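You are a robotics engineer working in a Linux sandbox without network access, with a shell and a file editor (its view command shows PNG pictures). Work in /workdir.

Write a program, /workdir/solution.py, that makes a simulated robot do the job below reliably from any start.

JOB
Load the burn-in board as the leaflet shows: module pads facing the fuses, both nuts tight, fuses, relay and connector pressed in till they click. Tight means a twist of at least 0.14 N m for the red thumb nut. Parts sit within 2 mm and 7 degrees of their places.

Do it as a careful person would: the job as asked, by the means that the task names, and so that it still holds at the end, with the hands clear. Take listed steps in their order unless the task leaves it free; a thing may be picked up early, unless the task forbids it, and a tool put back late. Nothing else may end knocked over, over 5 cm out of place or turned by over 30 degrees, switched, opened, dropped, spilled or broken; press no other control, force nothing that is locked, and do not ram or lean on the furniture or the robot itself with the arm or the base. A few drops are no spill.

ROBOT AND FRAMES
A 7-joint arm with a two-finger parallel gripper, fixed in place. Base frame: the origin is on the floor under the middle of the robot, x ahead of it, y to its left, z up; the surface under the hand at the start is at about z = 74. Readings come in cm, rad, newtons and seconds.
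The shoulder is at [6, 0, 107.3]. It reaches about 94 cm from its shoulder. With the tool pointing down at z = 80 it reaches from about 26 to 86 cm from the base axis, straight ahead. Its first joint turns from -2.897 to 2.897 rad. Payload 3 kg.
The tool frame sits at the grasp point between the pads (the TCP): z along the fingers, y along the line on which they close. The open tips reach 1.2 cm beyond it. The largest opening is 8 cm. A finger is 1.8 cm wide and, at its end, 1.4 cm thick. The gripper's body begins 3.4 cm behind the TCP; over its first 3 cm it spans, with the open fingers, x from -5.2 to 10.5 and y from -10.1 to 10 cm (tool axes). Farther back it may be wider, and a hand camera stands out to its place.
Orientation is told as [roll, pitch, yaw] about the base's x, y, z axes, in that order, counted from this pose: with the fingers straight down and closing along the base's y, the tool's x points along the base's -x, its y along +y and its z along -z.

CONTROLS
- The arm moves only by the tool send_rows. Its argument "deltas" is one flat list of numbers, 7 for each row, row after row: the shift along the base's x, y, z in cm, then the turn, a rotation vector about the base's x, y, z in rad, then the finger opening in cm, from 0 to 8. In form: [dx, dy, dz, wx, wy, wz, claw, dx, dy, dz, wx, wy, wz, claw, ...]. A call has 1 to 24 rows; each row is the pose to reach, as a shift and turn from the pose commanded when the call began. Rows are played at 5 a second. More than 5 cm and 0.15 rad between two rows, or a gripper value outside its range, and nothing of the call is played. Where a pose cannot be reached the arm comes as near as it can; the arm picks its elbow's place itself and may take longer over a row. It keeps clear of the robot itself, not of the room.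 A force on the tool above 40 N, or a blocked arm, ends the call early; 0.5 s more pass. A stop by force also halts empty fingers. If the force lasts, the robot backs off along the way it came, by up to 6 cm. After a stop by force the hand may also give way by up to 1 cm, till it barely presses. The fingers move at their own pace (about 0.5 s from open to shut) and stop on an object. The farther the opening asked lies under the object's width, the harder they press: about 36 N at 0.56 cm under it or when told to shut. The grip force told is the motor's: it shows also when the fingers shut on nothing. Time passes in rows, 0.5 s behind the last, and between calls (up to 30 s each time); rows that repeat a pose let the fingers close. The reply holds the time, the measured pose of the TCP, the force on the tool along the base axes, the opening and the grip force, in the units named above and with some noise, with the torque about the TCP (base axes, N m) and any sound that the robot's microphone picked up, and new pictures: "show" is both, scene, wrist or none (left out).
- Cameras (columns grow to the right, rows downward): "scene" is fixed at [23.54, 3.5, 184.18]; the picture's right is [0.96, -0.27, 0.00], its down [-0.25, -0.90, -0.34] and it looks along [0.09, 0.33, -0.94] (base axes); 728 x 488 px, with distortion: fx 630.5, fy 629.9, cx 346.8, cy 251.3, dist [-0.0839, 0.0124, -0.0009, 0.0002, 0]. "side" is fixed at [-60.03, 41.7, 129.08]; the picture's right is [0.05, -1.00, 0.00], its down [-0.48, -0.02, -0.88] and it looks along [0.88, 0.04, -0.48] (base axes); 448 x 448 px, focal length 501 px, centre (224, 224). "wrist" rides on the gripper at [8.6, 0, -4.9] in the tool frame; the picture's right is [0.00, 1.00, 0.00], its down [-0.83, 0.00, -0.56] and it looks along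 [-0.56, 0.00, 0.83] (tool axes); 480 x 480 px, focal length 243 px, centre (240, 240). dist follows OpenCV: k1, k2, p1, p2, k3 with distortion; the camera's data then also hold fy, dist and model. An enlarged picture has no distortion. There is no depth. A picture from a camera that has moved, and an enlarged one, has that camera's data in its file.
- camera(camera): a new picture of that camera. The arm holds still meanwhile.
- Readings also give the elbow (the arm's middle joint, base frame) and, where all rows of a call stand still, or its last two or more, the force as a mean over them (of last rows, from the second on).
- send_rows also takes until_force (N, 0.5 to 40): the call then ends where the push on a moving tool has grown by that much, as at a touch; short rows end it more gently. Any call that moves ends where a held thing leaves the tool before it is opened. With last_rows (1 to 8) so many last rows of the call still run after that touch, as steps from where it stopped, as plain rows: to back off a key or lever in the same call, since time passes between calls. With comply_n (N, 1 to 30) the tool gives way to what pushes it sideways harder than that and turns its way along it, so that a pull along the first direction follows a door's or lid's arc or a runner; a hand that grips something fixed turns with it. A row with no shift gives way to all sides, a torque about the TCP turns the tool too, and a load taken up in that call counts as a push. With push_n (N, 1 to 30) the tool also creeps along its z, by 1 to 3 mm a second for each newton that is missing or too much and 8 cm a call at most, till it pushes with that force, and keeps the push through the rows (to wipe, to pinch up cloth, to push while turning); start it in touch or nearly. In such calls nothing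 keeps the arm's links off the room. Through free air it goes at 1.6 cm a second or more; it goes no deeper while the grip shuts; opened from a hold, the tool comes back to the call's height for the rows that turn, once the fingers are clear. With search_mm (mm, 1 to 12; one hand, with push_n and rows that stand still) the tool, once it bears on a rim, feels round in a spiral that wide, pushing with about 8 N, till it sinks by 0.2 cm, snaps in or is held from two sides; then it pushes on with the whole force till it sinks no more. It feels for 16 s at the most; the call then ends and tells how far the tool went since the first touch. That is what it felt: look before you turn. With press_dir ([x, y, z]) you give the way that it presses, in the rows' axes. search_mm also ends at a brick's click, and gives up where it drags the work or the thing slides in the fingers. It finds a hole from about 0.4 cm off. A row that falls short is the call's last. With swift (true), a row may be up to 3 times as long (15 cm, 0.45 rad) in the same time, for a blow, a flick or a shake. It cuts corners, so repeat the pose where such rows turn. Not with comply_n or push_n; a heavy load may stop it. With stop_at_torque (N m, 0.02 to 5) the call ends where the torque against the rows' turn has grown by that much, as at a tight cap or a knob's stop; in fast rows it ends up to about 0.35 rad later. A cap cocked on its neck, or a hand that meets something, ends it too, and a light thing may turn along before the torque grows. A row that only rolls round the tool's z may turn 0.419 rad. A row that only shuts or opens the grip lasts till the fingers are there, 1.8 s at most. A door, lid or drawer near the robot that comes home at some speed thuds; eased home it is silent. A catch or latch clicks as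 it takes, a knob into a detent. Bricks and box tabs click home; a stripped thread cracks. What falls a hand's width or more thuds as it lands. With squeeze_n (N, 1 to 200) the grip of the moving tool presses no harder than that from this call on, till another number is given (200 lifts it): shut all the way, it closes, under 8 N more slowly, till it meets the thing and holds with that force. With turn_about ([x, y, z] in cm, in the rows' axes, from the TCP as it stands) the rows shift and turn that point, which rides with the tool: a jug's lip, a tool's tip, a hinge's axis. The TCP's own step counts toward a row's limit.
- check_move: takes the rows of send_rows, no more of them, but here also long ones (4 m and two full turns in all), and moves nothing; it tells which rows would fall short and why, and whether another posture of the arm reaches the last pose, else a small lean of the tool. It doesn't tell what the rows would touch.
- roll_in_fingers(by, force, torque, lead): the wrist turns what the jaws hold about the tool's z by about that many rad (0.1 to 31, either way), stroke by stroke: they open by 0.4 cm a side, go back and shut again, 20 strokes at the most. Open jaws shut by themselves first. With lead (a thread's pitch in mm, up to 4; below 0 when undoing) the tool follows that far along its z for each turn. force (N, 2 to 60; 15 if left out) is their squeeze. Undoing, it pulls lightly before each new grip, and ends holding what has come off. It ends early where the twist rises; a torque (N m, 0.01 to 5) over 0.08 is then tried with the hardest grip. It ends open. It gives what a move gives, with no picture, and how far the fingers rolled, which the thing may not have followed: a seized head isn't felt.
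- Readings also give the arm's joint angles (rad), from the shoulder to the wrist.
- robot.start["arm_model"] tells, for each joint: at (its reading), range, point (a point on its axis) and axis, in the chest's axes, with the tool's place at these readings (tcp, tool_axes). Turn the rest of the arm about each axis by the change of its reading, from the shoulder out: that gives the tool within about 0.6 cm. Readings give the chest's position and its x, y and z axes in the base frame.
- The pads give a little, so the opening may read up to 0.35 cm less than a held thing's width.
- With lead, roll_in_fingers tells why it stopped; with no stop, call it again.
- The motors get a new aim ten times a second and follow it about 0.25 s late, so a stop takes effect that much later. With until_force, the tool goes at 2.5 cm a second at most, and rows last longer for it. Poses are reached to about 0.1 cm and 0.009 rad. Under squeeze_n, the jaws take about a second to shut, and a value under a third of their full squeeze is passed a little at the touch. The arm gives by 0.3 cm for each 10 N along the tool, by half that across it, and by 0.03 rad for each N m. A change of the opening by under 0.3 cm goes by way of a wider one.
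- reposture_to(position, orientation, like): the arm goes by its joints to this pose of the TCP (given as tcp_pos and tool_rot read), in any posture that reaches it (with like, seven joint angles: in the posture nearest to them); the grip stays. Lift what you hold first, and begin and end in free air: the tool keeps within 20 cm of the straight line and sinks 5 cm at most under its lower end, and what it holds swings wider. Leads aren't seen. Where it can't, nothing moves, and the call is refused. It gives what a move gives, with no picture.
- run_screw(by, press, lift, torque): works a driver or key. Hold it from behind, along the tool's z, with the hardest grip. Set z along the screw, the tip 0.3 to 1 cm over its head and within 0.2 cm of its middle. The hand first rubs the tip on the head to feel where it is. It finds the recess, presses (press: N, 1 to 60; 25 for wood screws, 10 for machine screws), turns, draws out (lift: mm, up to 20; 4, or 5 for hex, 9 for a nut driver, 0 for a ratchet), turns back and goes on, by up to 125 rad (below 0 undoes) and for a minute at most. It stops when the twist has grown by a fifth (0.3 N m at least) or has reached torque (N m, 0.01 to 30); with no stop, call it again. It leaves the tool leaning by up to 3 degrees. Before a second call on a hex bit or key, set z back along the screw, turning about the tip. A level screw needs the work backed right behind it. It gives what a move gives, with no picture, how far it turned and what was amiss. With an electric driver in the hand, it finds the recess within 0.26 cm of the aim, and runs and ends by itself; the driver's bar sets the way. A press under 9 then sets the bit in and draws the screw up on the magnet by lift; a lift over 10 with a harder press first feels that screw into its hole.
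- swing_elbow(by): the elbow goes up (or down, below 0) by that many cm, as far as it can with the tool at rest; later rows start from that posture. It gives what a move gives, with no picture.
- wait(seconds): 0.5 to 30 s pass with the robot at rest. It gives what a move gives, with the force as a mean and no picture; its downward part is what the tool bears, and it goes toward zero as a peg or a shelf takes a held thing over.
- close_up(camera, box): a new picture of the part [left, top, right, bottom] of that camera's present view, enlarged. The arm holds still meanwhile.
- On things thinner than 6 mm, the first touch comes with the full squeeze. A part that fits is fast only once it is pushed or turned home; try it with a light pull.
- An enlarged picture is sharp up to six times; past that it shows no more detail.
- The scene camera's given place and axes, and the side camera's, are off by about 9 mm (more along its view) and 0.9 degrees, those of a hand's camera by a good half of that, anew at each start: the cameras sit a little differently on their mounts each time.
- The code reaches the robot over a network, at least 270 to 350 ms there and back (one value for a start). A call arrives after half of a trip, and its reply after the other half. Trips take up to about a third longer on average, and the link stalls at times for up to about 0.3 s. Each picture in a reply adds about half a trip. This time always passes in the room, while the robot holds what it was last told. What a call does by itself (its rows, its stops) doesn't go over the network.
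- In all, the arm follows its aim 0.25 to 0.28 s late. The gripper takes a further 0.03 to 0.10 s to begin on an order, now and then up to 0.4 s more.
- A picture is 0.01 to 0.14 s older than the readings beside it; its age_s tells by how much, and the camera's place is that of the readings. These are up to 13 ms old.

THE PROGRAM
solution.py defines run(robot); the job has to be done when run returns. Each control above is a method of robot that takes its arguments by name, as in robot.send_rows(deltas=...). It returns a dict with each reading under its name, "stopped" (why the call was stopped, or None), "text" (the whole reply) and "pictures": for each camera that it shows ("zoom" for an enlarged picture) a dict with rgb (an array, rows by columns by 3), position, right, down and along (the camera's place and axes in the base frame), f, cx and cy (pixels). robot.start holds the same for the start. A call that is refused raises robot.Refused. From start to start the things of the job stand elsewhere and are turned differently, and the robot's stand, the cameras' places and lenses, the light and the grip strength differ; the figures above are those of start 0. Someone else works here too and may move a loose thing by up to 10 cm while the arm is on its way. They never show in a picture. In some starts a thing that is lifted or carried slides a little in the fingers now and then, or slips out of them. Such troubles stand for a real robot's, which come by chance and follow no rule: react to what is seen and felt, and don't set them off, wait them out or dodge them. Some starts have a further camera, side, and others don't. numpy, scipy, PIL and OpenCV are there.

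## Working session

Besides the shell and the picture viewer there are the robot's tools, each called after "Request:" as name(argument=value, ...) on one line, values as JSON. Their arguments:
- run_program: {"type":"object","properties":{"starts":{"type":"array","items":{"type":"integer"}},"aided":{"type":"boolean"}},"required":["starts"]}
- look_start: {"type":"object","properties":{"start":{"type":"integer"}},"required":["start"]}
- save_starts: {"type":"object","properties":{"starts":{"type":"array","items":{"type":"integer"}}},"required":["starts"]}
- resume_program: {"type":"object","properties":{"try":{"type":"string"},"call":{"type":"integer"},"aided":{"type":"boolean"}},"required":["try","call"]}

Start 0 reads:
clock: 0.0
tcp_pos: [6.18, 47.63, 106.49]
tool_rot: [0.0, 0.0, 0.0]
ft_force: [0.3, -0.1, -0.1]
ft_torque: [0.02, -0.01, 0.02]
width: 8.03
finger_force: 0.1
joint angles: [1.094, -0.227, 0.452, 2.314, 0.115, 1.035, 1.478]
elbow: [2.76, 1.57, 139.88]
chest position: [0.01, -0.0, 107.29]
chest axes: [[1.0, 0.0, 0.0], [0.0, 1.0, 0.0], [0.0, 0.0, 1.0]]
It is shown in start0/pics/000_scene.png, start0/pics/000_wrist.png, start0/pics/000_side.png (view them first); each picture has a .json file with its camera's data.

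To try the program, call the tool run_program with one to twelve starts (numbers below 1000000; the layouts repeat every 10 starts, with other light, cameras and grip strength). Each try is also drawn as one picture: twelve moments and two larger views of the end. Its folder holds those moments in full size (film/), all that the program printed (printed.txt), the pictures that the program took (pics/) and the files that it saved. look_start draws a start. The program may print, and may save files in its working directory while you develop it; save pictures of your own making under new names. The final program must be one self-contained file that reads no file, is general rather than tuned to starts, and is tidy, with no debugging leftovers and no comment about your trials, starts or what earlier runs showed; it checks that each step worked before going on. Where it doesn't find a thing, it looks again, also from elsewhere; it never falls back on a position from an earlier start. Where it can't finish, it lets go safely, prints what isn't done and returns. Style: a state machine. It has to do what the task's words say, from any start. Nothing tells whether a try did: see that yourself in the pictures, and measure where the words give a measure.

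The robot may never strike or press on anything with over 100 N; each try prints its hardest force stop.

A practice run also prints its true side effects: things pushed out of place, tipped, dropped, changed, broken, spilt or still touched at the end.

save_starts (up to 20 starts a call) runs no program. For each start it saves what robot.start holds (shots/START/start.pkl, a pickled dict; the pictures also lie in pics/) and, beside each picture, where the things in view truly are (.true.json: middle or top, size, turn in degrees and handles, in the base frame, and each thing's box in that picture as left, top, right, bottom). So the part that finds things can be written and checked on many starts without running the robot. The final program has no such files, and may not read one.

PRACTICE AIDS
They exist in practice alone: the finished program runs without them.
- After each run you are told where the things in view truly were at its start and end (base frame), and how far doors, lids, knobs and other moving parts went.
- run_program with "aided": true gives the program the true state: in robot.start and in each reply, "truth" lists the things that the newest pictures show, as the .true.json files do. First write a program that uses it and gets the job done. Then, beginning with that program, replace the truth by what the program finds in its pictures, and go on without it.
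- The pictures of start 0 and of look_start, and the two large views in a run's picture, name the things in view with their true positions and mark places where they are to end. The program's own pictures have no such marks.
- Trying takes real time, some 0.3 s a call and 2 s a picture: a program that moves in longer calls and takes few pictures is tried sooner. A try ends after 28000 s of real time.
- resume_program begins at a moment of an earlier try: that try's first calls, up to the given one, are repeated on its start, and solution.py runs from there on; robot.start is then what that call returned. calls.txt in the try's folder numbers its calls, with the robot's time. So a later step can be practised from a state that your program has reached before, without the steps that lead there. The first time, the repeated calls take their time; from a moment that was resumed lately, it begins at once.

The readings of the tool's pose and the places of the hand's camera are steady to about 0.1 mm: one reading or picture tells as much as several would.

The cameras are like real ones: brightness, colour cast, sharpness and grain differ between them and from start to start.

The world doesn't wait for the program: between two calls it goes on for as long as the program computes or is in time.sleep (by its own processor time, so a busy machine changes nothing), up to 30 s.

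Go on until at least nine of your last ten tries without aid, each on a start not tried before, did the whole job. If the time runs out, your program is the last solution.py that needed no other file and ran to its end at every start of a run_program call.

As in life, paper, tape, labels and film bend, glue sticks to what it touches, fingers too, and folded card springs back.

```bash
cd /workdir; ls -laR . | head -50; cat start0/pics/*.json; nproc; free -g
```

```text
.:
total 16
drwxr-xr-x  4 agent agent 4096 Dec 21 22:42 .
drwxr-xr-x 22 root  root  4096 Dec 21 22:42 ..
drwxr-xr-x  2 agent agent 4096 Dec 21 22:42 pics
drwxr-xr-x  3 agent agent 4096 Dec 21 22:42 start0

./pics:
total 8
drwxr-xr-x 2 agent agent 4096 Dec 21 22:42 .
drwxr-xr-x 4 agent agent 4096 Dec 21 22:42 ..

./start0:
total 12
drwxr-xr-x 3 agent agent 4096 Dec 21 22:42 .
drwxr-xr-x 4 agent agent 4096 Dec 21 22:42 ..
drwxr-xr-x 2 agent agent 4096 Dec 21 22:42 pics

./start0/pics:
total 1172
drwxr-xr-x 2 agent agent   4096 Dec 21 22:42 .
drwxr-xr-x 3 agent agent   4096 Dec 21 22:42 ..
-rw-r--r-- 1 agent agent    271 Jan  1  1970 000_scene.json
-rw-r--r-- 1 agent agent 503863 Jan  1  1970 000_scene.png
-rw-r--r-- 1 agent agent    194 Jan  1  1970 000_side.json
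-rw-r--r-- 1 agent agent 304167 Jan  1  1970 000_side.png
-rw-r--r-- 1 agent agent    191 Jan  1  1970 000_wrist.json
-rw-r--r-- 1 agent agent 361045 Jan  1  1970 000_wrist.png
{"position": [23.54, 3.5, 184.18], "right": [0.9634, -0.268, 0.0], "down": [-0.2517, -0.9049, -0.3433], "along": [0.092, 0.3307, -0.9392], "f": 630.5, "cx": 346.8, "cy": 251.3, "fy": 629.9, "dist": [-0.0839, 0.0124, -0.0009, 0.0002, 0], "model": "radial", "age_s": 0.041}{"position": [-60.03, 41.7, 129.08], "right": [0.0451, -0.999, 0.0], "down": [-0.4776, -0.0216, -0.8783], "along": [0.8774, 0.0396, -0.478], "f": 501.0, "cx": 224.0, "cy": 224.0, "age_s": 0.038}{"position": [-2.41, 47.65, 111.47], "right": [0.0002, 1.0, -0.0011], "down": [0.8265, 0.0005, 0.563], "along": [0.563, -0.001, -0.8265], "f": 242.6, "cx": 240.0, "cy": 240.0, "age_s": 0.046}2
               total        used        free      shared  buff/cache   available
Mem:               3           0           3           0           0           3
Swap:              0           0           0
```

View /workdir/start0/pics/000_scene.png

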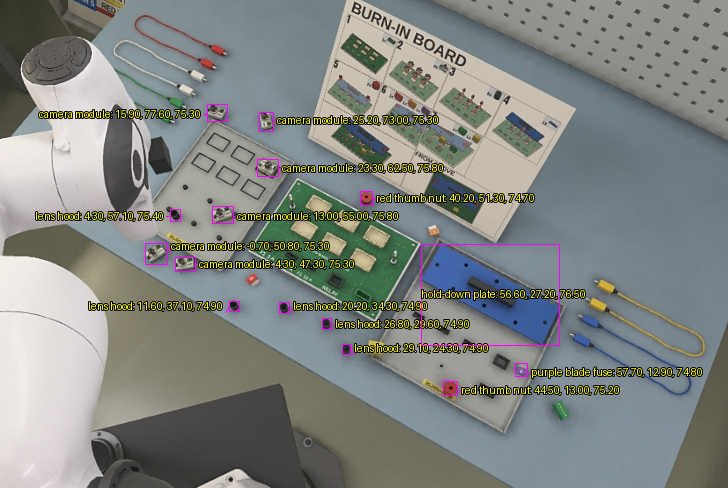

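View /workdir/start0/pics/000_wrist.png

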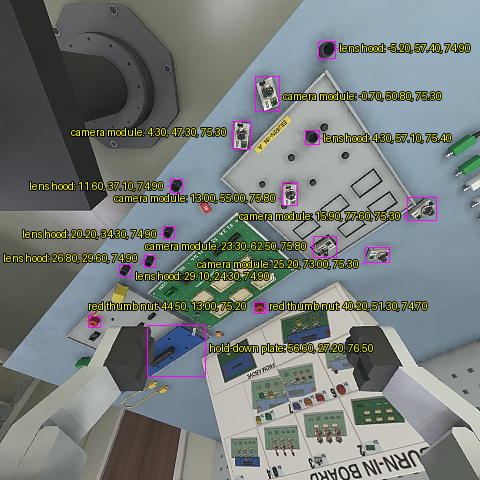

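View /workdir/start0/pics/000_side.png

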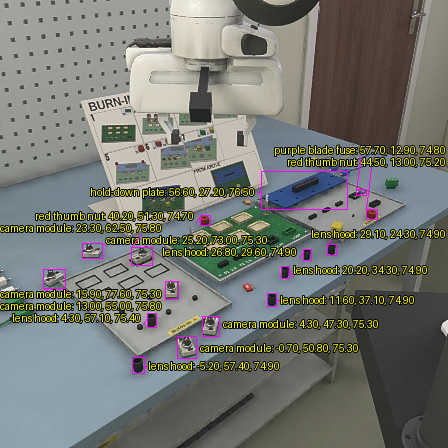

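Request:
save_starts(starts=[0,1,2,3,4,5,6,7,8,9,10,11,12,13,14,15,16,17,18,19])

```text
shots/0: start.pkl, pics/000_scene.true.json, pics/000_wrist.true.json, pics/000_side.true.json
shots/1: start.pkl, pics/000_scene.true.json, pics/000_wrist.true.json, pics/000_side.true.json
shots/2: start.pkl, pics/000_scene.true.json, pics/000_wrist.true.json, pics/000_side.true.json
shots/3: start.pkl, pics/000_scene.true.json, pics/000_wrist.true.json, pics/000_side.true.json
shots/4: start.pkl, pics/000_scene.true.json, pics/000_wrist.true.json, pics/000_side.true.json
shots/5: start.pkl, pics/000_scene.true.json, pics/000_wrist.true.json, pics/000_side.true.json
shots/6: start.pkl, pics/000_scene.true.json, pics/000_wrist.true.json, pics/000_side.true.json
shots/7: start.pkl, pics/000_scene.true.json, pics/000_wrist.true.json, pics/000_side.true.json
shots/8: start.pkl, pics/000_scene.true.json, pics/000_wrist.true.json, pics/000_side.true.json
shots/9: start.pkl, pics/000_scene.true.json, pics/000_wrist.true.json, pics/000_side.true.json
shots/10: start.pkl, pics/000_scene.true.json, pics/000_wrist.true.json, pics/000_side.true.json
shots/11: start.pkl, pics/000_scene.true.json, pics/000_wrist.true.json, pics/000_side.true.json
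shots/12: start.pkl, pics/000_scene.true.json, pics/000_wrist.true.json, pics/000_side.true.json
shots/13: start.pkl, pics/000_scene.true.json, pics/000_wrist.true.json, pics/000_side.true.json
shots/14: start.pkl, pics/000_scene.true.json, pics/000_wrist.true.json, pics/000_side.true.json
shots/15: start.pkl, pics/000_scene.true.json, pics/000_wrist.true.json, pics/000_side.true.json
shots/16: start.pkl, pics/000_scene.true.json, pics/000_wrist.true.json, pics/000_side.true.json
shots/17: start.pkl, pics/000_scene.true.json, pics/000_wrist.true.json, pics/000_side.true.json
shots/18: start.pkl, pics/000_scene.true.json, pics/000_wrist.true.json, pics/000_side.true.json
shots/19: start.pkl, pics/000_scene.true.json, pics/000_wrist.true.json, pics/000_side.true.json
```

```bash
cd /workdir; ls shots/0 shots/0/pics; python3 -c "
import pickle,json
d=pickle.load(open('shots/0/start.pkl','rb'))
for k,v in d.items():
    if k=='pictures':
        for c,p in v.items(): print(c,{a:(b if a!='rgb' else b.shape) for a,b in p.items()})
    else: print(k,':',v)
"; cat shots/0/pics/000_scene.true.json; python3 -V; pip list 2>/dev/null
```

```text
shots/0:
pics
start.pkl

shots/0/pics:
000_scene.json
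000_scene.png
000_scene.true.json
000_side.json
000_side.png
000_side.true.json
000_wrist.json
000_wrist.png
000_wrist.true.json
stopped : None
text : clock: 0.0
tcp_pos: [6.18, 47.63, 106.49]
tool_rot: [0.0, 0.0, 0.0]
ft_force: [0.3, -0.1, -0.1]
ft_torque: [0.02, -0.01, 0.02]
width: 8.03
finger_force: 0.1
joint angles: [1.094, -0.227, 0.452, 2.314, 0.115, 1.035, 1.478]
elbow: [2.76, 1.57, 139.88]
chest position: [0.01, -0.0, 107.29]
chest axes: [[1.0, 0.0, 0.0], [0.0, 1.0, 0.0], [0.0, 0.0, 1.0]]
clock : 0.0
tcp_pos : [6.18, 47.63, 106.49]
tool_rot : [0.0, 0.0, 0.0]
ft_force : [0.3, -0.1, -0.1]
ft_torque : [0.02, -0.01, 0.02]
width : 8.03
finger_force : 0.1
joint angles : [1.094, -0.227, 0.452, 2.314, 0.115, 1.035, 1.478]
elbow : [2.76, 1.57, 139.88]
chest position : [0.01, -0.0, 107.29]
chest axes : [[1.0, 0.0, 0.0], [0.0, 1.0, 0.0], [0.0, 0.0, 1.0]]
scene {'position': array([ 23.54,   3.5 , 184.18]), 'right': array([ 0.9634, -0.268 ,  0.    ]), 'down': array([-0.2517, -0.9049, -0.3433]), 'along': array([ 0.092 ,  0.3307, -0.9392]), 'f': 630.5, 'cx': 346.8, 'cy': 251.3, 'fy': 629.9, 'dist': array([-0.0839,  0.0124, -0.0009,  0.0002,  0.    ]), 'model': 'radial', 'age_s': 0.041, 'rgb': (488, 728, 3)}
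wrist {'position': array([ -2.41,  47.65, 111.47]), 'right': array([ 2.0e-04,  1.0e+00, -1.1e-03]), 'down': array([8.265e-01, 5.000e-04, 5.630e-01]), 'along': array([ 0.563 , -0.001 , -0.8265]), 'f': 242.6, 'cx': 240.0, 'cy': 240.0, 'age_s': 0.046, 'rgb': (480, 480, 3)}
side {'position': array([-60.03,  41.7 , 129.08]), 'right': array([ 0.0451, -0.999 ,  0.    ]), 'down': array([-0.4776, -0.0216, -0.8783]), 'along': array([ 0.8774,  0.0396, -0.478 ]), 'f': 501.0, 'cx': 224.0, 'cy': 224.0, 'age_s': 0.038, 'rgb': (448, 448, 3)}
arm_model : {'at': [1.09502, -0.22777, 0.45169, 2.315, 0.11537, 1.03498, 1.4776], 'range': [[-2.86234, 2.86234], [-1.72788, 1.72788], [-2.86234, 2.86234], [0.10472, 3.03687], [-2.86234, 2.86234], [-0.57596, 3.12414], [-3.64774, 2.07694]], 'point': [[6.0, 0.0, 0.0], [6.0, 0.0, 0.0], [2.73, -6.34, 30.78], [2.84, 1.74, 32.46], [5.36, 38.87, 19.9], [5.36, 38.87, 19.9], [6.18, 47.63, 9.2]], 'axis': [[0.0, 0.0, 1.0], [-0.8889, 0.458, 0.0], [-0.1034, -0.2007, 0.9742], [-0.9945, 0.0342, -0.0985], [0.08, 0.8561, -0.5106], [-0.9956, 0.0933, 0.0004], [-0.0004, 0.0001, -1.0]], 'slides': [False, False, False, False, False, False, False], 'tcp': [6.18, 47.63, -0.8], 'tool_axes': [[-1.0, 0.0002, 0.0004], [0.0002, 1.0, 0.0001], [-0.0004, 0.0001, -1.0]]}
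{"time_s": 0.0, "things": [{"name": "camera module", "centre": [-0.7, 50.8, 75.3], "size": [3.4, 2.2, 2.6], "yaw": -158.0, "tilt": 0, "foot_top_z": [74.0, 76.6], "box": [145, 243, 167, 264]}, {"name": "lens hood", "centre": [20.2, 34.3, 74.9], "size": [1.5, 1.4, 1.8], "yaw": -172.0, "tilt": 0, "foot_top_z": [74.0, 75.8], "box": [279, 302, 289, 313]}, {"name": "camera module", "centre": [25.2, 73.0, 75.3], "size": [3.4, 2.2, 2.6], "yaw": 90.0, "tilt": 0, "foot_top_z": [74.0, 76.6], "box": [259, 112, 273, 131]}, {"name": "lens hood", "centre": [26.8, 29.6, 74.9], "size": [1.5, 1.4, 1.8], "yaw": 61.0, "tilt": 0, "foot_top_z": [74.0, 75.8], "box": [322, 318, 331, 329]}, {"name": "camera module", "centre": [23.3, 62.5, 75.8], "size": [3.4, 2.2, 2.6], "yaw": -45.0, "tilt": 0, "foot_top_z": [74.5, 77.1], "box": [257, 159, 278, 176]}, {"name": "lens hood", "centre": [4.3, 57.1, 75.4], "size": [1.5, 1.4, 1.8], "yaw": 162.0, "tilt": 0, "foot_top_z": [74.5, 76.3], "box": [170, 209, 180, 221]}, {"name": "camera module", "centre": [15.9, 77.6, 75.3], "size": [3.4, 2.2, 2.6], "yaw": 144.0, "tilt": 0, "foot_top_z": [74.0, 76.6], "box": [207, 104, 227, 121]}, {"name": "lens hood", "centre": [11.6, 37.1, 74.9], "size": [1.5, 1.4, 1.8], "yaw": 1.0, "tilt": 0, "foot_top_z": [74.0, 75.8], "box": [229, 301, 239, 311]}, {"name": "camera module", "centre": [4.3, 47.3, 75.3], "size": [3.4, 2.2, 2.6], "yaw": 174.0, "tilt": 0, "foot_top_z": [74.0, 76.6], "box": [175, 257, 195, 271]}, {"name": "lens hood", "centre": [-5.2, 57.4, 74.9], "size": [1.5, 1.4, 1.8], "yaw": -19.0, "tilt": 0, "foot_top_z": [74.0, 75.8]}, {"name": "camera module", "centre": [13.0, 55.0, 75.8], "size": [3.4, 2.2, 2.6], "yaw": -174.0, "tilt": 0, "foot_top_z": [74.5, 77.1], "box": [212, 206, 233, 223]}, {"name": "lens hood",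 "centre": [29.1, 24.3, 74.9], "size": [1.5, 1.4, 1.8], "yaw": -103.0, "tilt": 0, "foot_top_z": [74.0, 75.8], "box": [342, 344, 350, 354]}, {"name": "hold-down plate", "centre": [56.6, 27.2, 76.5], "size": [24.0, 7.8, 2.2], "yaw": -45.0, "tilt": 0, "foot_top_z": [75.4, 77.6], "box": [421, 244, 559, 345]}, {"name": "red thumb nut", "centre": [40.2, 51.3, 74.7], "size": [2.2, 2.2, 1.4], "yaw": 122.0, "tilt": 0, "foot_top_z": [74.0, 75.4], "box": [360, 191, 372, 205]}, {"name": "red thumb nut", "centre": [44.5, 13.0, 75.2], "size": [2.2, 2.2, 1.4], "yaw": -146.0, "tilt": 0, "foot_top_z": [74.5, 75.9], "box": [443, 381, 457, 395]}, {"name": "purple blade fuse", "centre": [57.7, 12.9, 74.8], "size": [1.9, 0.5, 1.9], "yaw": -38.0, "tilt": 90, "foot_top_z": [74.5, 75.0], "box": [515, 363, 527, 376]}]}Python 3.13.15
```

View /workdir/shots/0/pics/000_scene.png

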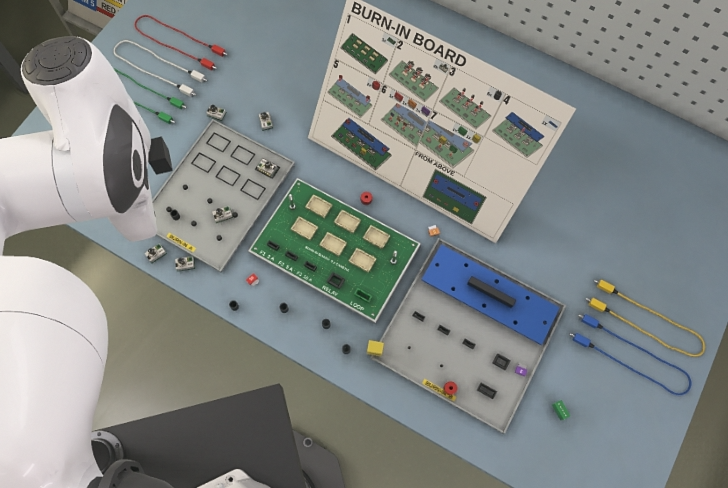

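```bash
cd /workdir; python3 -c "
import json
for s in range(20):
    for c in ['scene','wrist','side']:
        try: d=json.load(open(f'shots/{s}/pics/000_{c}.true.json'))
        except Exception as e: print(s,c,'none'); continue
        print(s,c,len(d['things']), [k for k in d if k not in('time_s','things')], sorted(set(t['name'] for t in d['things'])))
" | head -70; python3 -c "
import numpy, scipy, cv2, PIL; print(numpy.__version__, scipy.__version__, cv2.__version__, PIL.__version__)
import importlib
for m in ['matplotlib','sklearn','torch','skimage','numba','mujoco']:
    try: importlib.import_module(m); print(m,'ok')
    except Exception as e: print(m,'no')
"; which gcc g++ cc
python3 -c "
from PIL import Image
W=Image.new('RGB',(728*2,488*3))
for k in range(2):
    for i in range(6):
        s=k*6+i+1
        W.paste(Image.open(f'shots/{s}/pics/000_scene.png'),((i%2)*728,(i//2)*488))
    W.save(f'pics/m{k}.png')
"
```

```text
0 scene 16 [] ['camera module', 'hold-down plate', 'lens hood', 'purple blade fuse', 'red thumb nut']
0 wrist 16 [] ['camera module', 'hold-down plate', 'lens hood', 'purple blade fuse', 'red thumb nut']
0 side 16 [] ['camera module', 'hold-down plate', 'lens hood', 'purple blade fuse', 'red thumb nut']
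1 scene 16 [] ['camera module', 'hold-down plate', 'lens hood', 'purple blade fuse', 'red thumb nut']
1 wrist 16 [] ['camera module', 'hold-down plate', 'lens hood', 'purple blade fuse', 'red thumb nut']
1 side 16 [] ['camera module', 'hold-down plate', 'lens hood', 'purple blade fuse', 'red thumb nut']
2 scene 16 [] ['camera module', 'hold-down plate', 'lens hood', 'purple blade fuse', 'red thumb nut']
2 wrist 16 [] ['camera module', 'hold-down plate', 'lens hood', 'purple blade fuse', 'red thumb nut']
2 side 16 [] ['camera module', 'hold-down plate', 'lens hood', 'purple blade fuse', 'red thumb nut']
3 scene 16 [] ['camera module', 'hold-down plate', 'lens hood', 'purple blade fuse', 'red thumb nut']
3 wrist 16 [] ['camera module', 'hold-down plate', 'lens hood', 'purple blade fuse', 'red thumb nut']
3 side 16 [] ['camera module', 'hold-down plate', 'lens hood', 'purple blade fuse', 'red thumb nut']
4 scene 16 [] ['camera module', 'hold-down plate', 'lens hood', 'purple blade fuse', 'red thumb nut']
4 wrist 16 [] ['camera module', 'hold-down plate', 'lens hood', 'purple blade fuse', 'red thumb nut']
4 side 16 [] ['camera module', 'hold-down plate', 'lens hood', 'purple blade fuse', 'red thumb nut']
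5 scene 16 [] ['camera module', 'hold-down plate', 'lens hood', 'purple blade fuse', 'red thumb nut']
5 wrist 16 [] ['camera module', 'hold-down plate', 'lens hood', 'purple blade fuse', 'red thumb nut']
5 side 16 [] ['camera module', 'hold-down plate', 'lens hood', 'purple blade fuse', 'red thumb nut']
6 scene 16 [] ['camera module', 'hold-down plate', 'lens hood', 'purple blade fuse', 'red thumb nut']
6 wrist 16 [] ['camera module', 'hold-down plate', 'lens hood', 'purple blade fuse', 'red thumb nut']
6 side 16 [] ['camera module', 'hold-down plate', 'lens hood', 'purple blade fuse', 'red thumb nut']
7 scene 16 [] ['camera module', 'hold-down plate', 'lens hood', 'purple blade fuse', 'red thumb nut']
7 wrist 16 [] ['camera module', 'hold-down plate', 'lens hood', 'purple blade fuse', 'red thumb nut']
7 side 16 [] ['camera module', 'hold-down plate', 'lens hood', 'purple blade fuse', 'red thumb nut']
8 scene 16 [] ['camera module', 'hold-down plate', 'lens hood', 'purple blade fuse', 'red thumb nut']
8 wrist 16 [] ['camera module', 'hold-down plate', 'lens hood', 'purple blade fuse', 'red thumb nut']
8 side 16 [] ['camera module', 'hold-down plate', 'lens hood', 'purple blade fuse', 'red thumb nut']
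9 scene 16 [] ['camera module', 'hold-down plate', 'lens hood', 'purple blade fuse', 'red thumb nut']
9 wrist 16 [] ['camera module', 'hold-down plate', 'lens hood', 'purple blade fuse', 'red thumb nut']
9 side 16 [] ['camera module', 'hold-down plate', 'lens hood', 'purple blade fuse', 'red thumb nut']
10 scene 16 [] ['camera module', 'hold-down plate', 'lens hood', 'purple blade fuse', 'red thumb nut']
10 wrist 16 [] ['camera module', 'hold-down plate', 'lens hood', 'purple blade fuse', 'red thumb nut']
10 side 16 [] ['camera module', 'hold-down plate', 'lens hood', 'purple blade fuse', 'red thumb nut']
11 scene 16 [] ['camera module', 'hold-down plate', 'lens hood', 'orange blade fuse', 'red thumb nut']
11 wrist 16 [] ['camera module', 'hold-down plate', 'lens hood', 'orange blade fuse', 'red thumb nut']
11 side 16 [] ['camera module', 'hold-down plate', 'lens hood', 'orange blade fuse', 'red thumb nut']
12 scene 16 [] ['camera module', 'hold-down plate', 'lens hood', 'purple blade fuse', 'red thumb nut']
12 wrist 16 [] ['camera module', 'hold-down plate', 'lens hood', 'purple blade fuse', 'red thumb nut']
12 side 16 [] ['camera module', 'hold-down plate', 'lens hood', 'purple blade fuse', 'red thumb nut']
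13 scene 16 [] ['camera module', 'hold-down plate', 'lens hood', 'purple blade fuse', 'red thumb nut']
13 wrist 16 [] ['camera module', 'hold-down plate', 'lens hood', 'purple blade fuse', 'red thumb nut']
13 side 16 [] ['camera module', 'hold-down plate', 'lens hood', 'purple blade fuse', 'red thumb nut']
14 scene 16 [] ['camera module', 'hold-down plate', 'lens hood', 'purple blade fuse', 'red thumb nut']
14 wrist 16 [] ['camera module', 'hold-down plate', 'lens hood', 'purple blade fuse', 'red thumb nut']
14 side 16 [] ['camera module', 'hold-down plate', 'lens hood', 'purple blade fuse', 'red thumb nut']
15 scene 16 [] ['camera module', 'hold-down plate', 'lens hood', 'purple blade fuse', 'red thumb nut']
15 wrist 16 [] ['camera module', 'hold-down plate', 'lens hood', 'purple blade fuse', 'red thumb nut']
15 side 16 [] ['camera module', 'hold-down plate', 'lens hood', 'purple blade fuse', 'red thumb nut']
16 scene 16 [] ['camera module', 'hold-down plate', 'lens hood', 'purple blade fuse', 'red thumb nut']
16 wrist 16 [] ['camera module', 'hold-down plate', 'lens hood', 'purple blade fuse', 'red thumb nut']
16 side 16 [] ['camera module', 'hold-down plate', 'lens hood', 'purple blade fuse', 'red thumb nut']
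17 scene 16 [] ['camera module', 'hold-down plate', 'lens hood', 'purple blade fuse', 'red thumb nut']
17 wrist 16 [] ['camera module', 'hold-down plate', 'lens hood', 'purple blade fuse', 'red thumb nut']
17 side 16 [] ['camera module', 'hold-down plate', 'lens hood', 'purple blade fuse', 'red thumb nut']
18 scene 16 [] ['camera module', 'hold-down plate', 'lens hood', 'purple blade fuse', 'red thumb nut']
18 wrist 16 [] ['camera module', 'hold-down plate', 'lens hood', 'purple blade fuse', 'red thumb nut']
18 side 16 [] ['camera module', 'hold-down plate', 'lens hood', 'purple blade fuse', 'red thumb nut']
19 scene 16 [] ['camera module', 'hold-down plate', 'lens hood', 'purple blade fuse', 'red thumb nut']
19 wrist 16 [] ['camera module', 'hold-down plate', 'lens hood', 'purple blade fuse', 'red thumb nut']
19 side 16 [] ['camera module', 'hold-down plate', 'lens hood', 'purple blade fuse', 'red thumb nut']
2.3.5 1.16.1 4.12.0 12.3.0
matplotlib no
sklearn no
torch no
skimage no
numba no
mujoco okwhich: no gcc in (/usr/local/sbin:/usr/local/bin:/usr/sbin:/usr/bin:/sbin:/bin)
which: no g++ in (/usr/local/sbin:/usr/local/bin:/usr/sbin:/usr/bin:/sbin:/bin)
which: no cc in (/usr/local/sbin:/usr/local/bin:/usr/sbin:/usr/bin:/sbin:/bin)
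```

View /workdir/pics/m0.png

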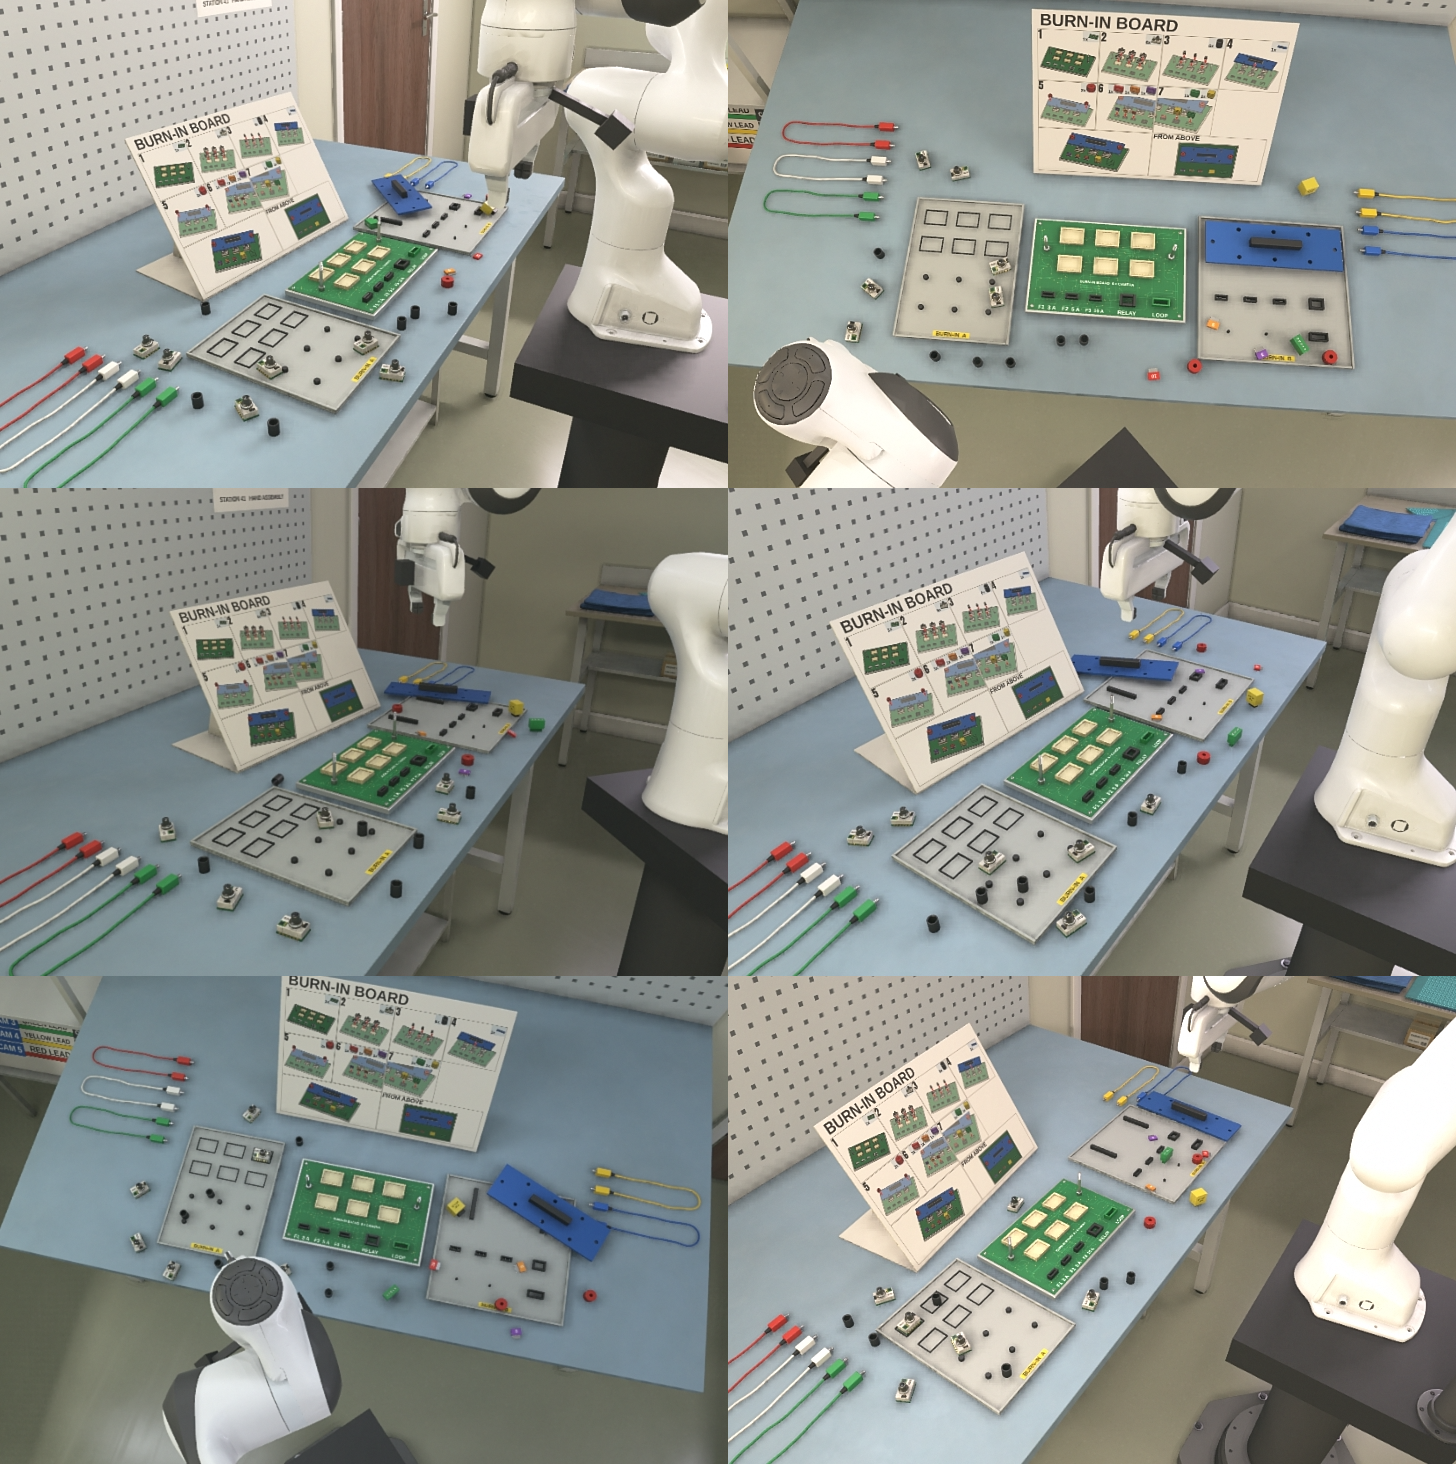

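View /workdir/pics/m1.png

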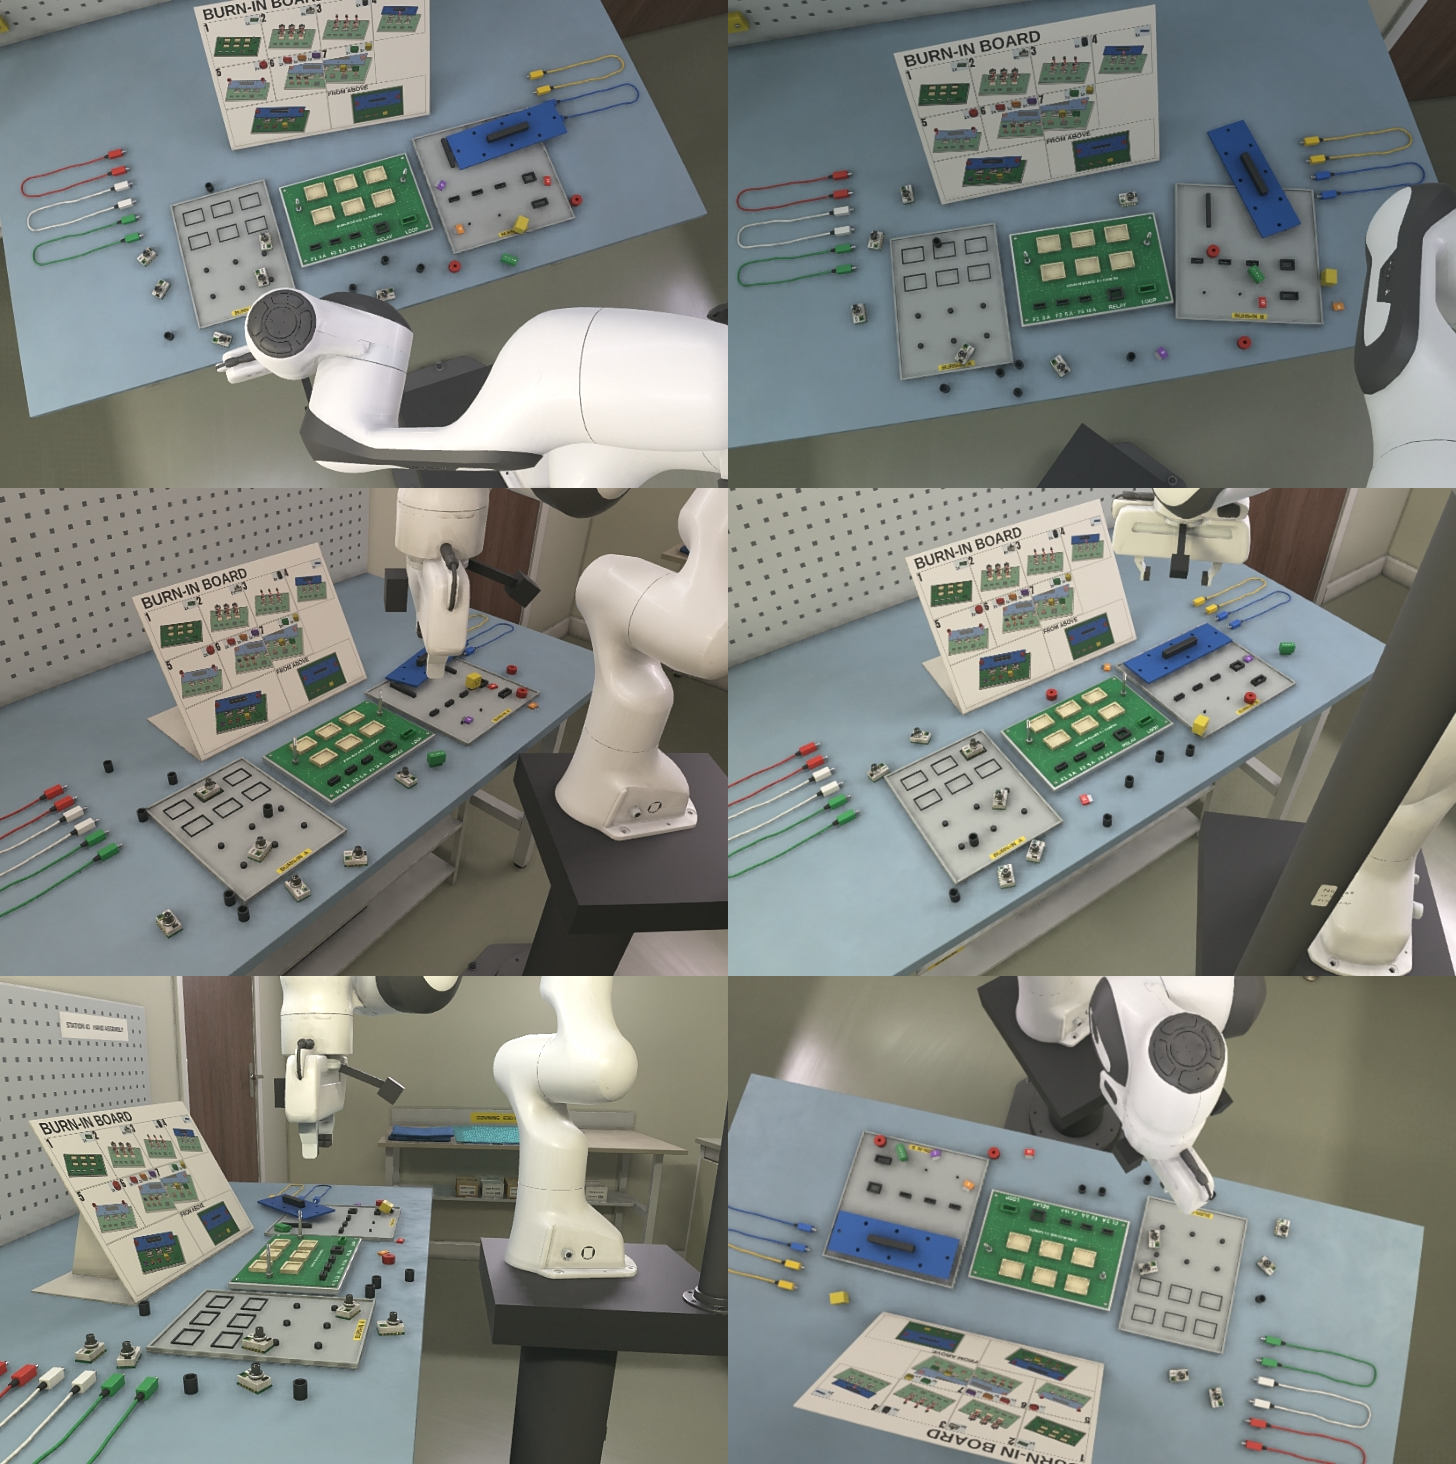

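```bash
cd /workdir; python3 -c "
import json,pickle
for s in range(20):
    d=json.load(open(f'shots/{s}/pics/000_scene.true.json'))
    st=pickle.load(open(f'shots/{s}/start.pkl','rb'))
    print(s,st['tcp_pos'],st['tool_rot'],st['joint angles'],st['chest position'],list(st['pictures']), st['pictures']['wrist']['f'])
    if s<12:
      print('   ',' | '.join(f\"{t['name'].split()[-1][:4]} {t['centre'][0]:.0f},{t['centre'][1]:.0f},{t['foot_top_z'][0]} t{t['tilt']}\" for t in d['things']))
"
cat > solution.py <<'E'
import numpy as np
from PIL import Image
def run(robot):
    for i,b in enumerate([[300,5,440,100],[430,5,575,100],[300,75,440,170],[420,75,560,185],[295,215,465,325],[465,210,635,375],[110,140,300,375]]):
        r=robot.close_up(camera='scene',box=b)
        print(r['pictures']['zoom']['rgb'].shape, {k:v for k,v in r['pictures']['zoom'].items() if k!='rgb'})
    print(r['text'])
    print(r.get('truth'))
E
```

```text
0 [6.18, 47.63, 106.49] [0.0, 0.0, 0.0] [1.094, -0.227, 0.452, 2.314, 0.115, 1.035, 1.478] [0.01, -0.0, 107.29] ['scene', 'wrist', 'side'] 242.6
    modu -1,51,74.0 t0 | hood 20,34,74.0 t0 | modu 25,73,74.0 t0 | hood 27,30,74.0 t0 | modu 23,62,74.5 t0 | hood 4,57,74.5 t0 | modu 16,78,74.0 t0 | hood 12,37,74.0 t0 | modu 4,47,74.0 t0 | hood -5,57,74.0 t0 | modu 13,55,74.5 t0 | hood 29,24,74.0 t0 | plat 57,27,75.4 t0 | nut 40,51,74.0 t0 | nut 44,13,74.5 t0 | fuse 58,13,74.5 t90
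1 [16.46, 34.41, 106.42] [0.0, 0.0, 0.001] [1.269, -0.583, 0.005, 2.651, 0.003, 1.073, 1.271] [-0.0, 0.02, 107.31] ['scene', 'wrist', 'side'] 242.6
    modu 66,45,74.0 t0 | hood 51,51,74.0 t0 | modu 37,29,74.5 t0 | hood 35,21,74.0 t0 | modu 31,32,74.0 t0 | hood 39,50,74.0 t0 | modu 44,48,74.0 t0 | hood 65,32,74.0 t0 | modu 60,46,74.0 t0 | hood 29,13,74.0 t0 | modu 46,40,74.5 t0 | hood 34,17,74.0 t0 | plat 58,-28,74.5 t7 | nut 33,5,74.0 t0 | nut 39,-37,74.0 t0 | fuse 45,-37,74.0 t90
2 [-8.53, 40.15, 98.65] [0.0, 0.0, 0.0] [1.471, -0.267, 0.45, 2.573, 0.159, 0.815, 1.799] [-0.0, -0.0, 107.31] ['scene', 'wrist', 'side'] 242.6
    modu -1,67,74.0 t0 | hood 5,45,74.0 t0 | modu 20,82,74.0 t0 | hood 20,36,74.0 t0 | modu 18,56,74.5 t0 | hood 0,50,74.0 t0 | modu -8,63,74.0 t0 | hood 18,39,74.0 t0 | modu 14,52,74.5 t0 | hood 3,72,74.0 t0 | modu 24,75,74.0 t0 | hood 9,41,74.0 t0 | plat 57,27,75.4 t0 | nut 31,21,74.0 t0 | nut 49,7,74.5 t0 | fuse 41,16,74.5 t90
3 [43.0, -24.55, 101.77] [0.0, 0.0, 0.0] [0.37, -0.401, -0.929, 2.47, -0.391, 0.958, -0.286] [0.01, -0.01, 107.32] ['scene', 'wrist', 'side'] 242.6
    modu 79,6,74.0 t0 | hood 59,-4,74.5 t0 | modu 64,-9,74.5 t0 | hood 52,-0,74.0 t0 | modu 72,13,74.0 t0 | hood 59,9,74.0 t0 | modu 45,-6,74.0 t0 | hood 82,-2,74.0 t0 | modu 86,-12,74.0 t0 | hood 39,-12,74.0 t0 | modu 42,-15,74.0 t0 | hood 68,-24,73.7 t90 | plat 26,-59,74.9 t0 | nut 38,-50,74.5 t0 | nut 34,-24,74.0 t0 | fuse 36,-20,74.0 t90
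4 [43.41, 5.48, 101.77] [0.0, 0.0, 0.0] [0.14, -0.456, 0.007, 2.681, 0.003, 0.915, 0.143] [-0.02, 0.01, 107.32] ['scene', 'wrist', 'side'] 242.6
    modu 46,41,74.5 t0 | hood 35,23,74.0 t0 | modu 37,32,74.5 t0 | hood 46,53,74.0 t0 | modu 34,18,74.0 t0 | hood 43,47,74.5 t0 | modu 32,43,74.0 t0 | hood 32,38,74.0 t0 | modu 66,48,74.0 t0 | hood 40,42,74.5 t0 | modu 64,42,74.0 t0 | hood 34,7,74.0 t0 | plat 60,-17,74.0 t5 | nut 50,-36,74.0 t0 | nut 32,2,74.0 t0 | fuse 45,-25,74.5 t90
5 [9.91, 36.88, 103.64] [0.0, 0.0, 0.0] [1.321, -0.513, 0.141, 2.67, 0.084, 0.983, 1.398] [0.01, 0.0, 107.3] ['scene', 'wrist', 'side'] 242.6
    modu 16,52,74.0 t0 | hood 33,73,74.0 t0 | modu -4,72,74.0 t0 | hood 6,72,74.5 t0 | modu 26,74,74.5 t0 | hood 24,48,74.0 t0 | modu 1,82,74.0 t0 | hood 22,43,74.0 t0 | modu -1,63,74.0 t0 | hood 7,60,74.0 t0 | modu 28,84,74.0 t0 | hood 13,73,74.5 t0 | plat 66,33,75.3 t0 | nut 63,16,74.0 t0 | nut 47,24,74.5 t0 | fuse 47,18,74.0 t90
6 [42.74, -15.72, 100.15] [0.0, 0.0, 0.0] [-0.019, -0.38, -0.389, 2.637, -0.185, 0.869, -0.262] [-0.0, 0.01, 107.31] ['scene', 'wrist', 'side'] 242.6
    modu 61,49,74.5 t0 | hood 63,55,74.0 t0 | modu 51,47,74.5 t0 | hood 69,55,74.0 t0 | modu 39,28,74.0 t0 | hood 42,47,74.5 t0 | modu 69,48,74.0 t0 | hood 60,43,74.5 t0 | modu 52,58,74.0 t0 | hood 36,20,74.0 t0 | modu 65,16,74.0 t0 | hood 39,24,74.0 t0 | plat 51,-32,74.9 t1 | nut 40,6,74.0 t0 | nut 42,-17,74.5 t0 | fuse 54,-19,74.5 t90
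7 [25.44, 35.32, 99.44] [0.0, 0.0, 0.0] [1.047, -0.33, 0.021, 2.639, 0.009, 0.833, 1.059] [-0.0, 0.0, 107.3] ['scene', 'wrist', 'side'] 242.6
    modu 48,59,74.0 t0 | hood 39,59,74.0 t0 | modu 35,50,74.0 t0 | hood 35,34,74.0 t0 | modu 35,18,74.0 t0 | hood 66,45,74.0 t0 | modu 45,39,74.5 t0 | hood 38,23,74.0 t0 | modu 55,60,74.0 t0 | hood 41,16,74.0 t0 | modu 51,37,74.5 t0 | hood 38,10,74.0 t0 | plat 59,-17,74.5 t4 | nut 36,3,74.0 t0 | nut 42,-26,74.0 t0 | fuse 53,0,74.5 t90
8 [54.04, -4.75, 106.85] [0.0, 0.0, 0.0] [-0.058, -0.188, -0.04, 2.29, -0.009, 1.04, -0.093] [0.02, -0.0, 107.29] ['scene', 'wrist', 'side'] 242.6
    modu 31,72,74.0 t0 | hood 26,61,74.6 t1 | modu 14,45,74.5 t0 | hood 30,21,74.0 t0 | modu 54,38,74.0 t0 | hood 14,33,74.0 t0 | modu 8,64,74.0 t0 | hood 15,38,74.0 t0 | modu 20,71,74.0 t0 | hood 18,36,74.0 t0 | modu 22,30,74.0 t0 | hood 7,44,74.0 t0 | plat 72,22,74.0 t4 | nut 54,20,74.5 t0 | nut 44,6,74.0 t0 | fuse 34,17,74.0 t90
9 [38.8, 13.43, 108.89] [0.0, 0.0, 0.0] [0.449, -0.625, -0.052, 2.616, -0.033, 1.15, 0.419] [0.01, 0.01, 107.31] ['scene', 'wrist', 'side'] 242.6
    modu 60,12,74.5 t0 | hood 64,20,74.0 t0 | modu 70,-2,74.5 t0 | hood 61,23,74.0 t0 | modu 71,24,74.0 t0 | hood 89,-8,74.0 t0 | modu 46,13,74.0 t0 | hood 77,-5,74.0 t0 | modu 38,-5,74.0 t0 | hood 80,4,74.0 t0 | modu 54,18,74.0 t0 | hood 60,4,74.5 t0 | plat 29,-46,74.9 t4 | nut 11,-32,74.5 t0 | nut 10,-43,74.0 t0 | fuse 24,-23,74.5 t90
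10 [37.77, 30.47, 104.44] [0.0, 0.0, 0.0] [0.761, -0.291, 0.003, 2.461, 0.002, 0.972, 0.764] [0.01, -0.0, 107.31] ['scene', 'wrist', 'side'] 242.6
    modu -1,51,74.0 t0 | hood 20,34,74.0 t0 | modu 25,73,74.0 t0 | hood 27,30,74.0 t0 | modu 23,62,74.5 t0 | hood 4,57,74.5 t0 | modu 16,78,74.0 t0 | hood 12,37,74.0 t0 | modu 4,47,74.0 t0 | hood -5,57,74.0 t0 | modu 13,55,74.5 t0 | hood 29,24,74.0 t0 | plat 57,27,75.4 t0 | nut 40,51,74.0 t0 | nut 44,13,74.5 t0 | fuse 58,13,74.5 t90
11 [40.71, 28.52, 97.97] [0.0, 0.0, 0.0] [0.684, -0.162, 0.002, 2.513, 0.0, 0.791, 0.686] [-0.0, -0.01, 107.32] ['scene', 'wrist', 'side'] 242.6
    modu 66,45,74.0 t0 | hood 51,51,74.0 t0 | modu 37,29,74.5 t0 | hood 35,21,74.0 t0 | modu 31,32,74.0 t0 | hood 39,50,74.0 t0 | modu 44,48,74.0 t0 | hood 65,32,74.0 t0 | modu 60,46,74.0 t0 | hood 29,13,74.0 t0 | modu 46,40,74.5 t0 | hood 34,17,74.0 t0 | plat 58,-28,74.5 t7 | nut 33,5,74.0 t0 | nut 39,-37,74.0 t0 | fuse 34,0,74.0 t90
12 [15.27, 44.64, 107.73] [0.0, 0.0, 0.0] [1.347, -0.279, 0.017, 2.358, 0.005, 1.061, 1.361] [0.0, -0.02, 107.3] ['scene', 'wrist', 'side'] 242.6
13 [37.35, -2.15, 107.05] [0.0, 0.0, 0.0] [0.147, -0.775, -0.197, 2.749, -0.15, 1.161, 0.066] [-0.0, -0.02, 107.3] ['scene', 'wrist', 'side'] 242.6
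14 [39.56, 33.54, 99.4] [0.0, 0.0, 0.0] [0.784, -0.115, 0.002, 2.417, 0.0, 0.84, 0.784] [-0.0, -0.01, 107.32] ['scene', 'wrist', 'side'] 242.6
15 [16.67, 53.06, 105.19] [0.0, 0.0, 0.0] [1.365, 0.002, 0.009, 2.119, 0.0, 1.021, 1.372] [-0.02, -0.01, 107.32] ['scene', 'wrist', 'side'] 242.6
16 [39.34, 28.41, 108.61] [0.0, 0.0, 0.0] [0.675, -0.342, 0.028, 2.396, 0.01, 1.089, 0.696] [-0.0, 0.01, 107.3] ['scene', 'wrist', 'side'] 242.6
17 [14.43, 36.27, 102.12] [0.0, 0.0, 0.0] [1.33, -0.482, 0.012, 2.691, 0.007, 0.932, 1.337] [0.01, 0.01, 107.3] ['scene', 'wrist', 'side'] 242.6
18 [43.57, 21.31, 108.66] [0.0, 0.0, 0.0] [0.497, -0.361, 0.017, 2.412, 0.007, 1.091, 0.51] [0.01, 0.01, 107.3] ['scene', 'wrist', 'side'] 242.6
19 [41.28, -15.39, 99.53] [0.0, 0.0, 0.0] [-0.052, -0.417, -0.367, 2.688, -0.194, 0.857, -0.264] [-0.01, 0.0, 107.29] ['scene', 'wrist', 'side'] 242.6
```

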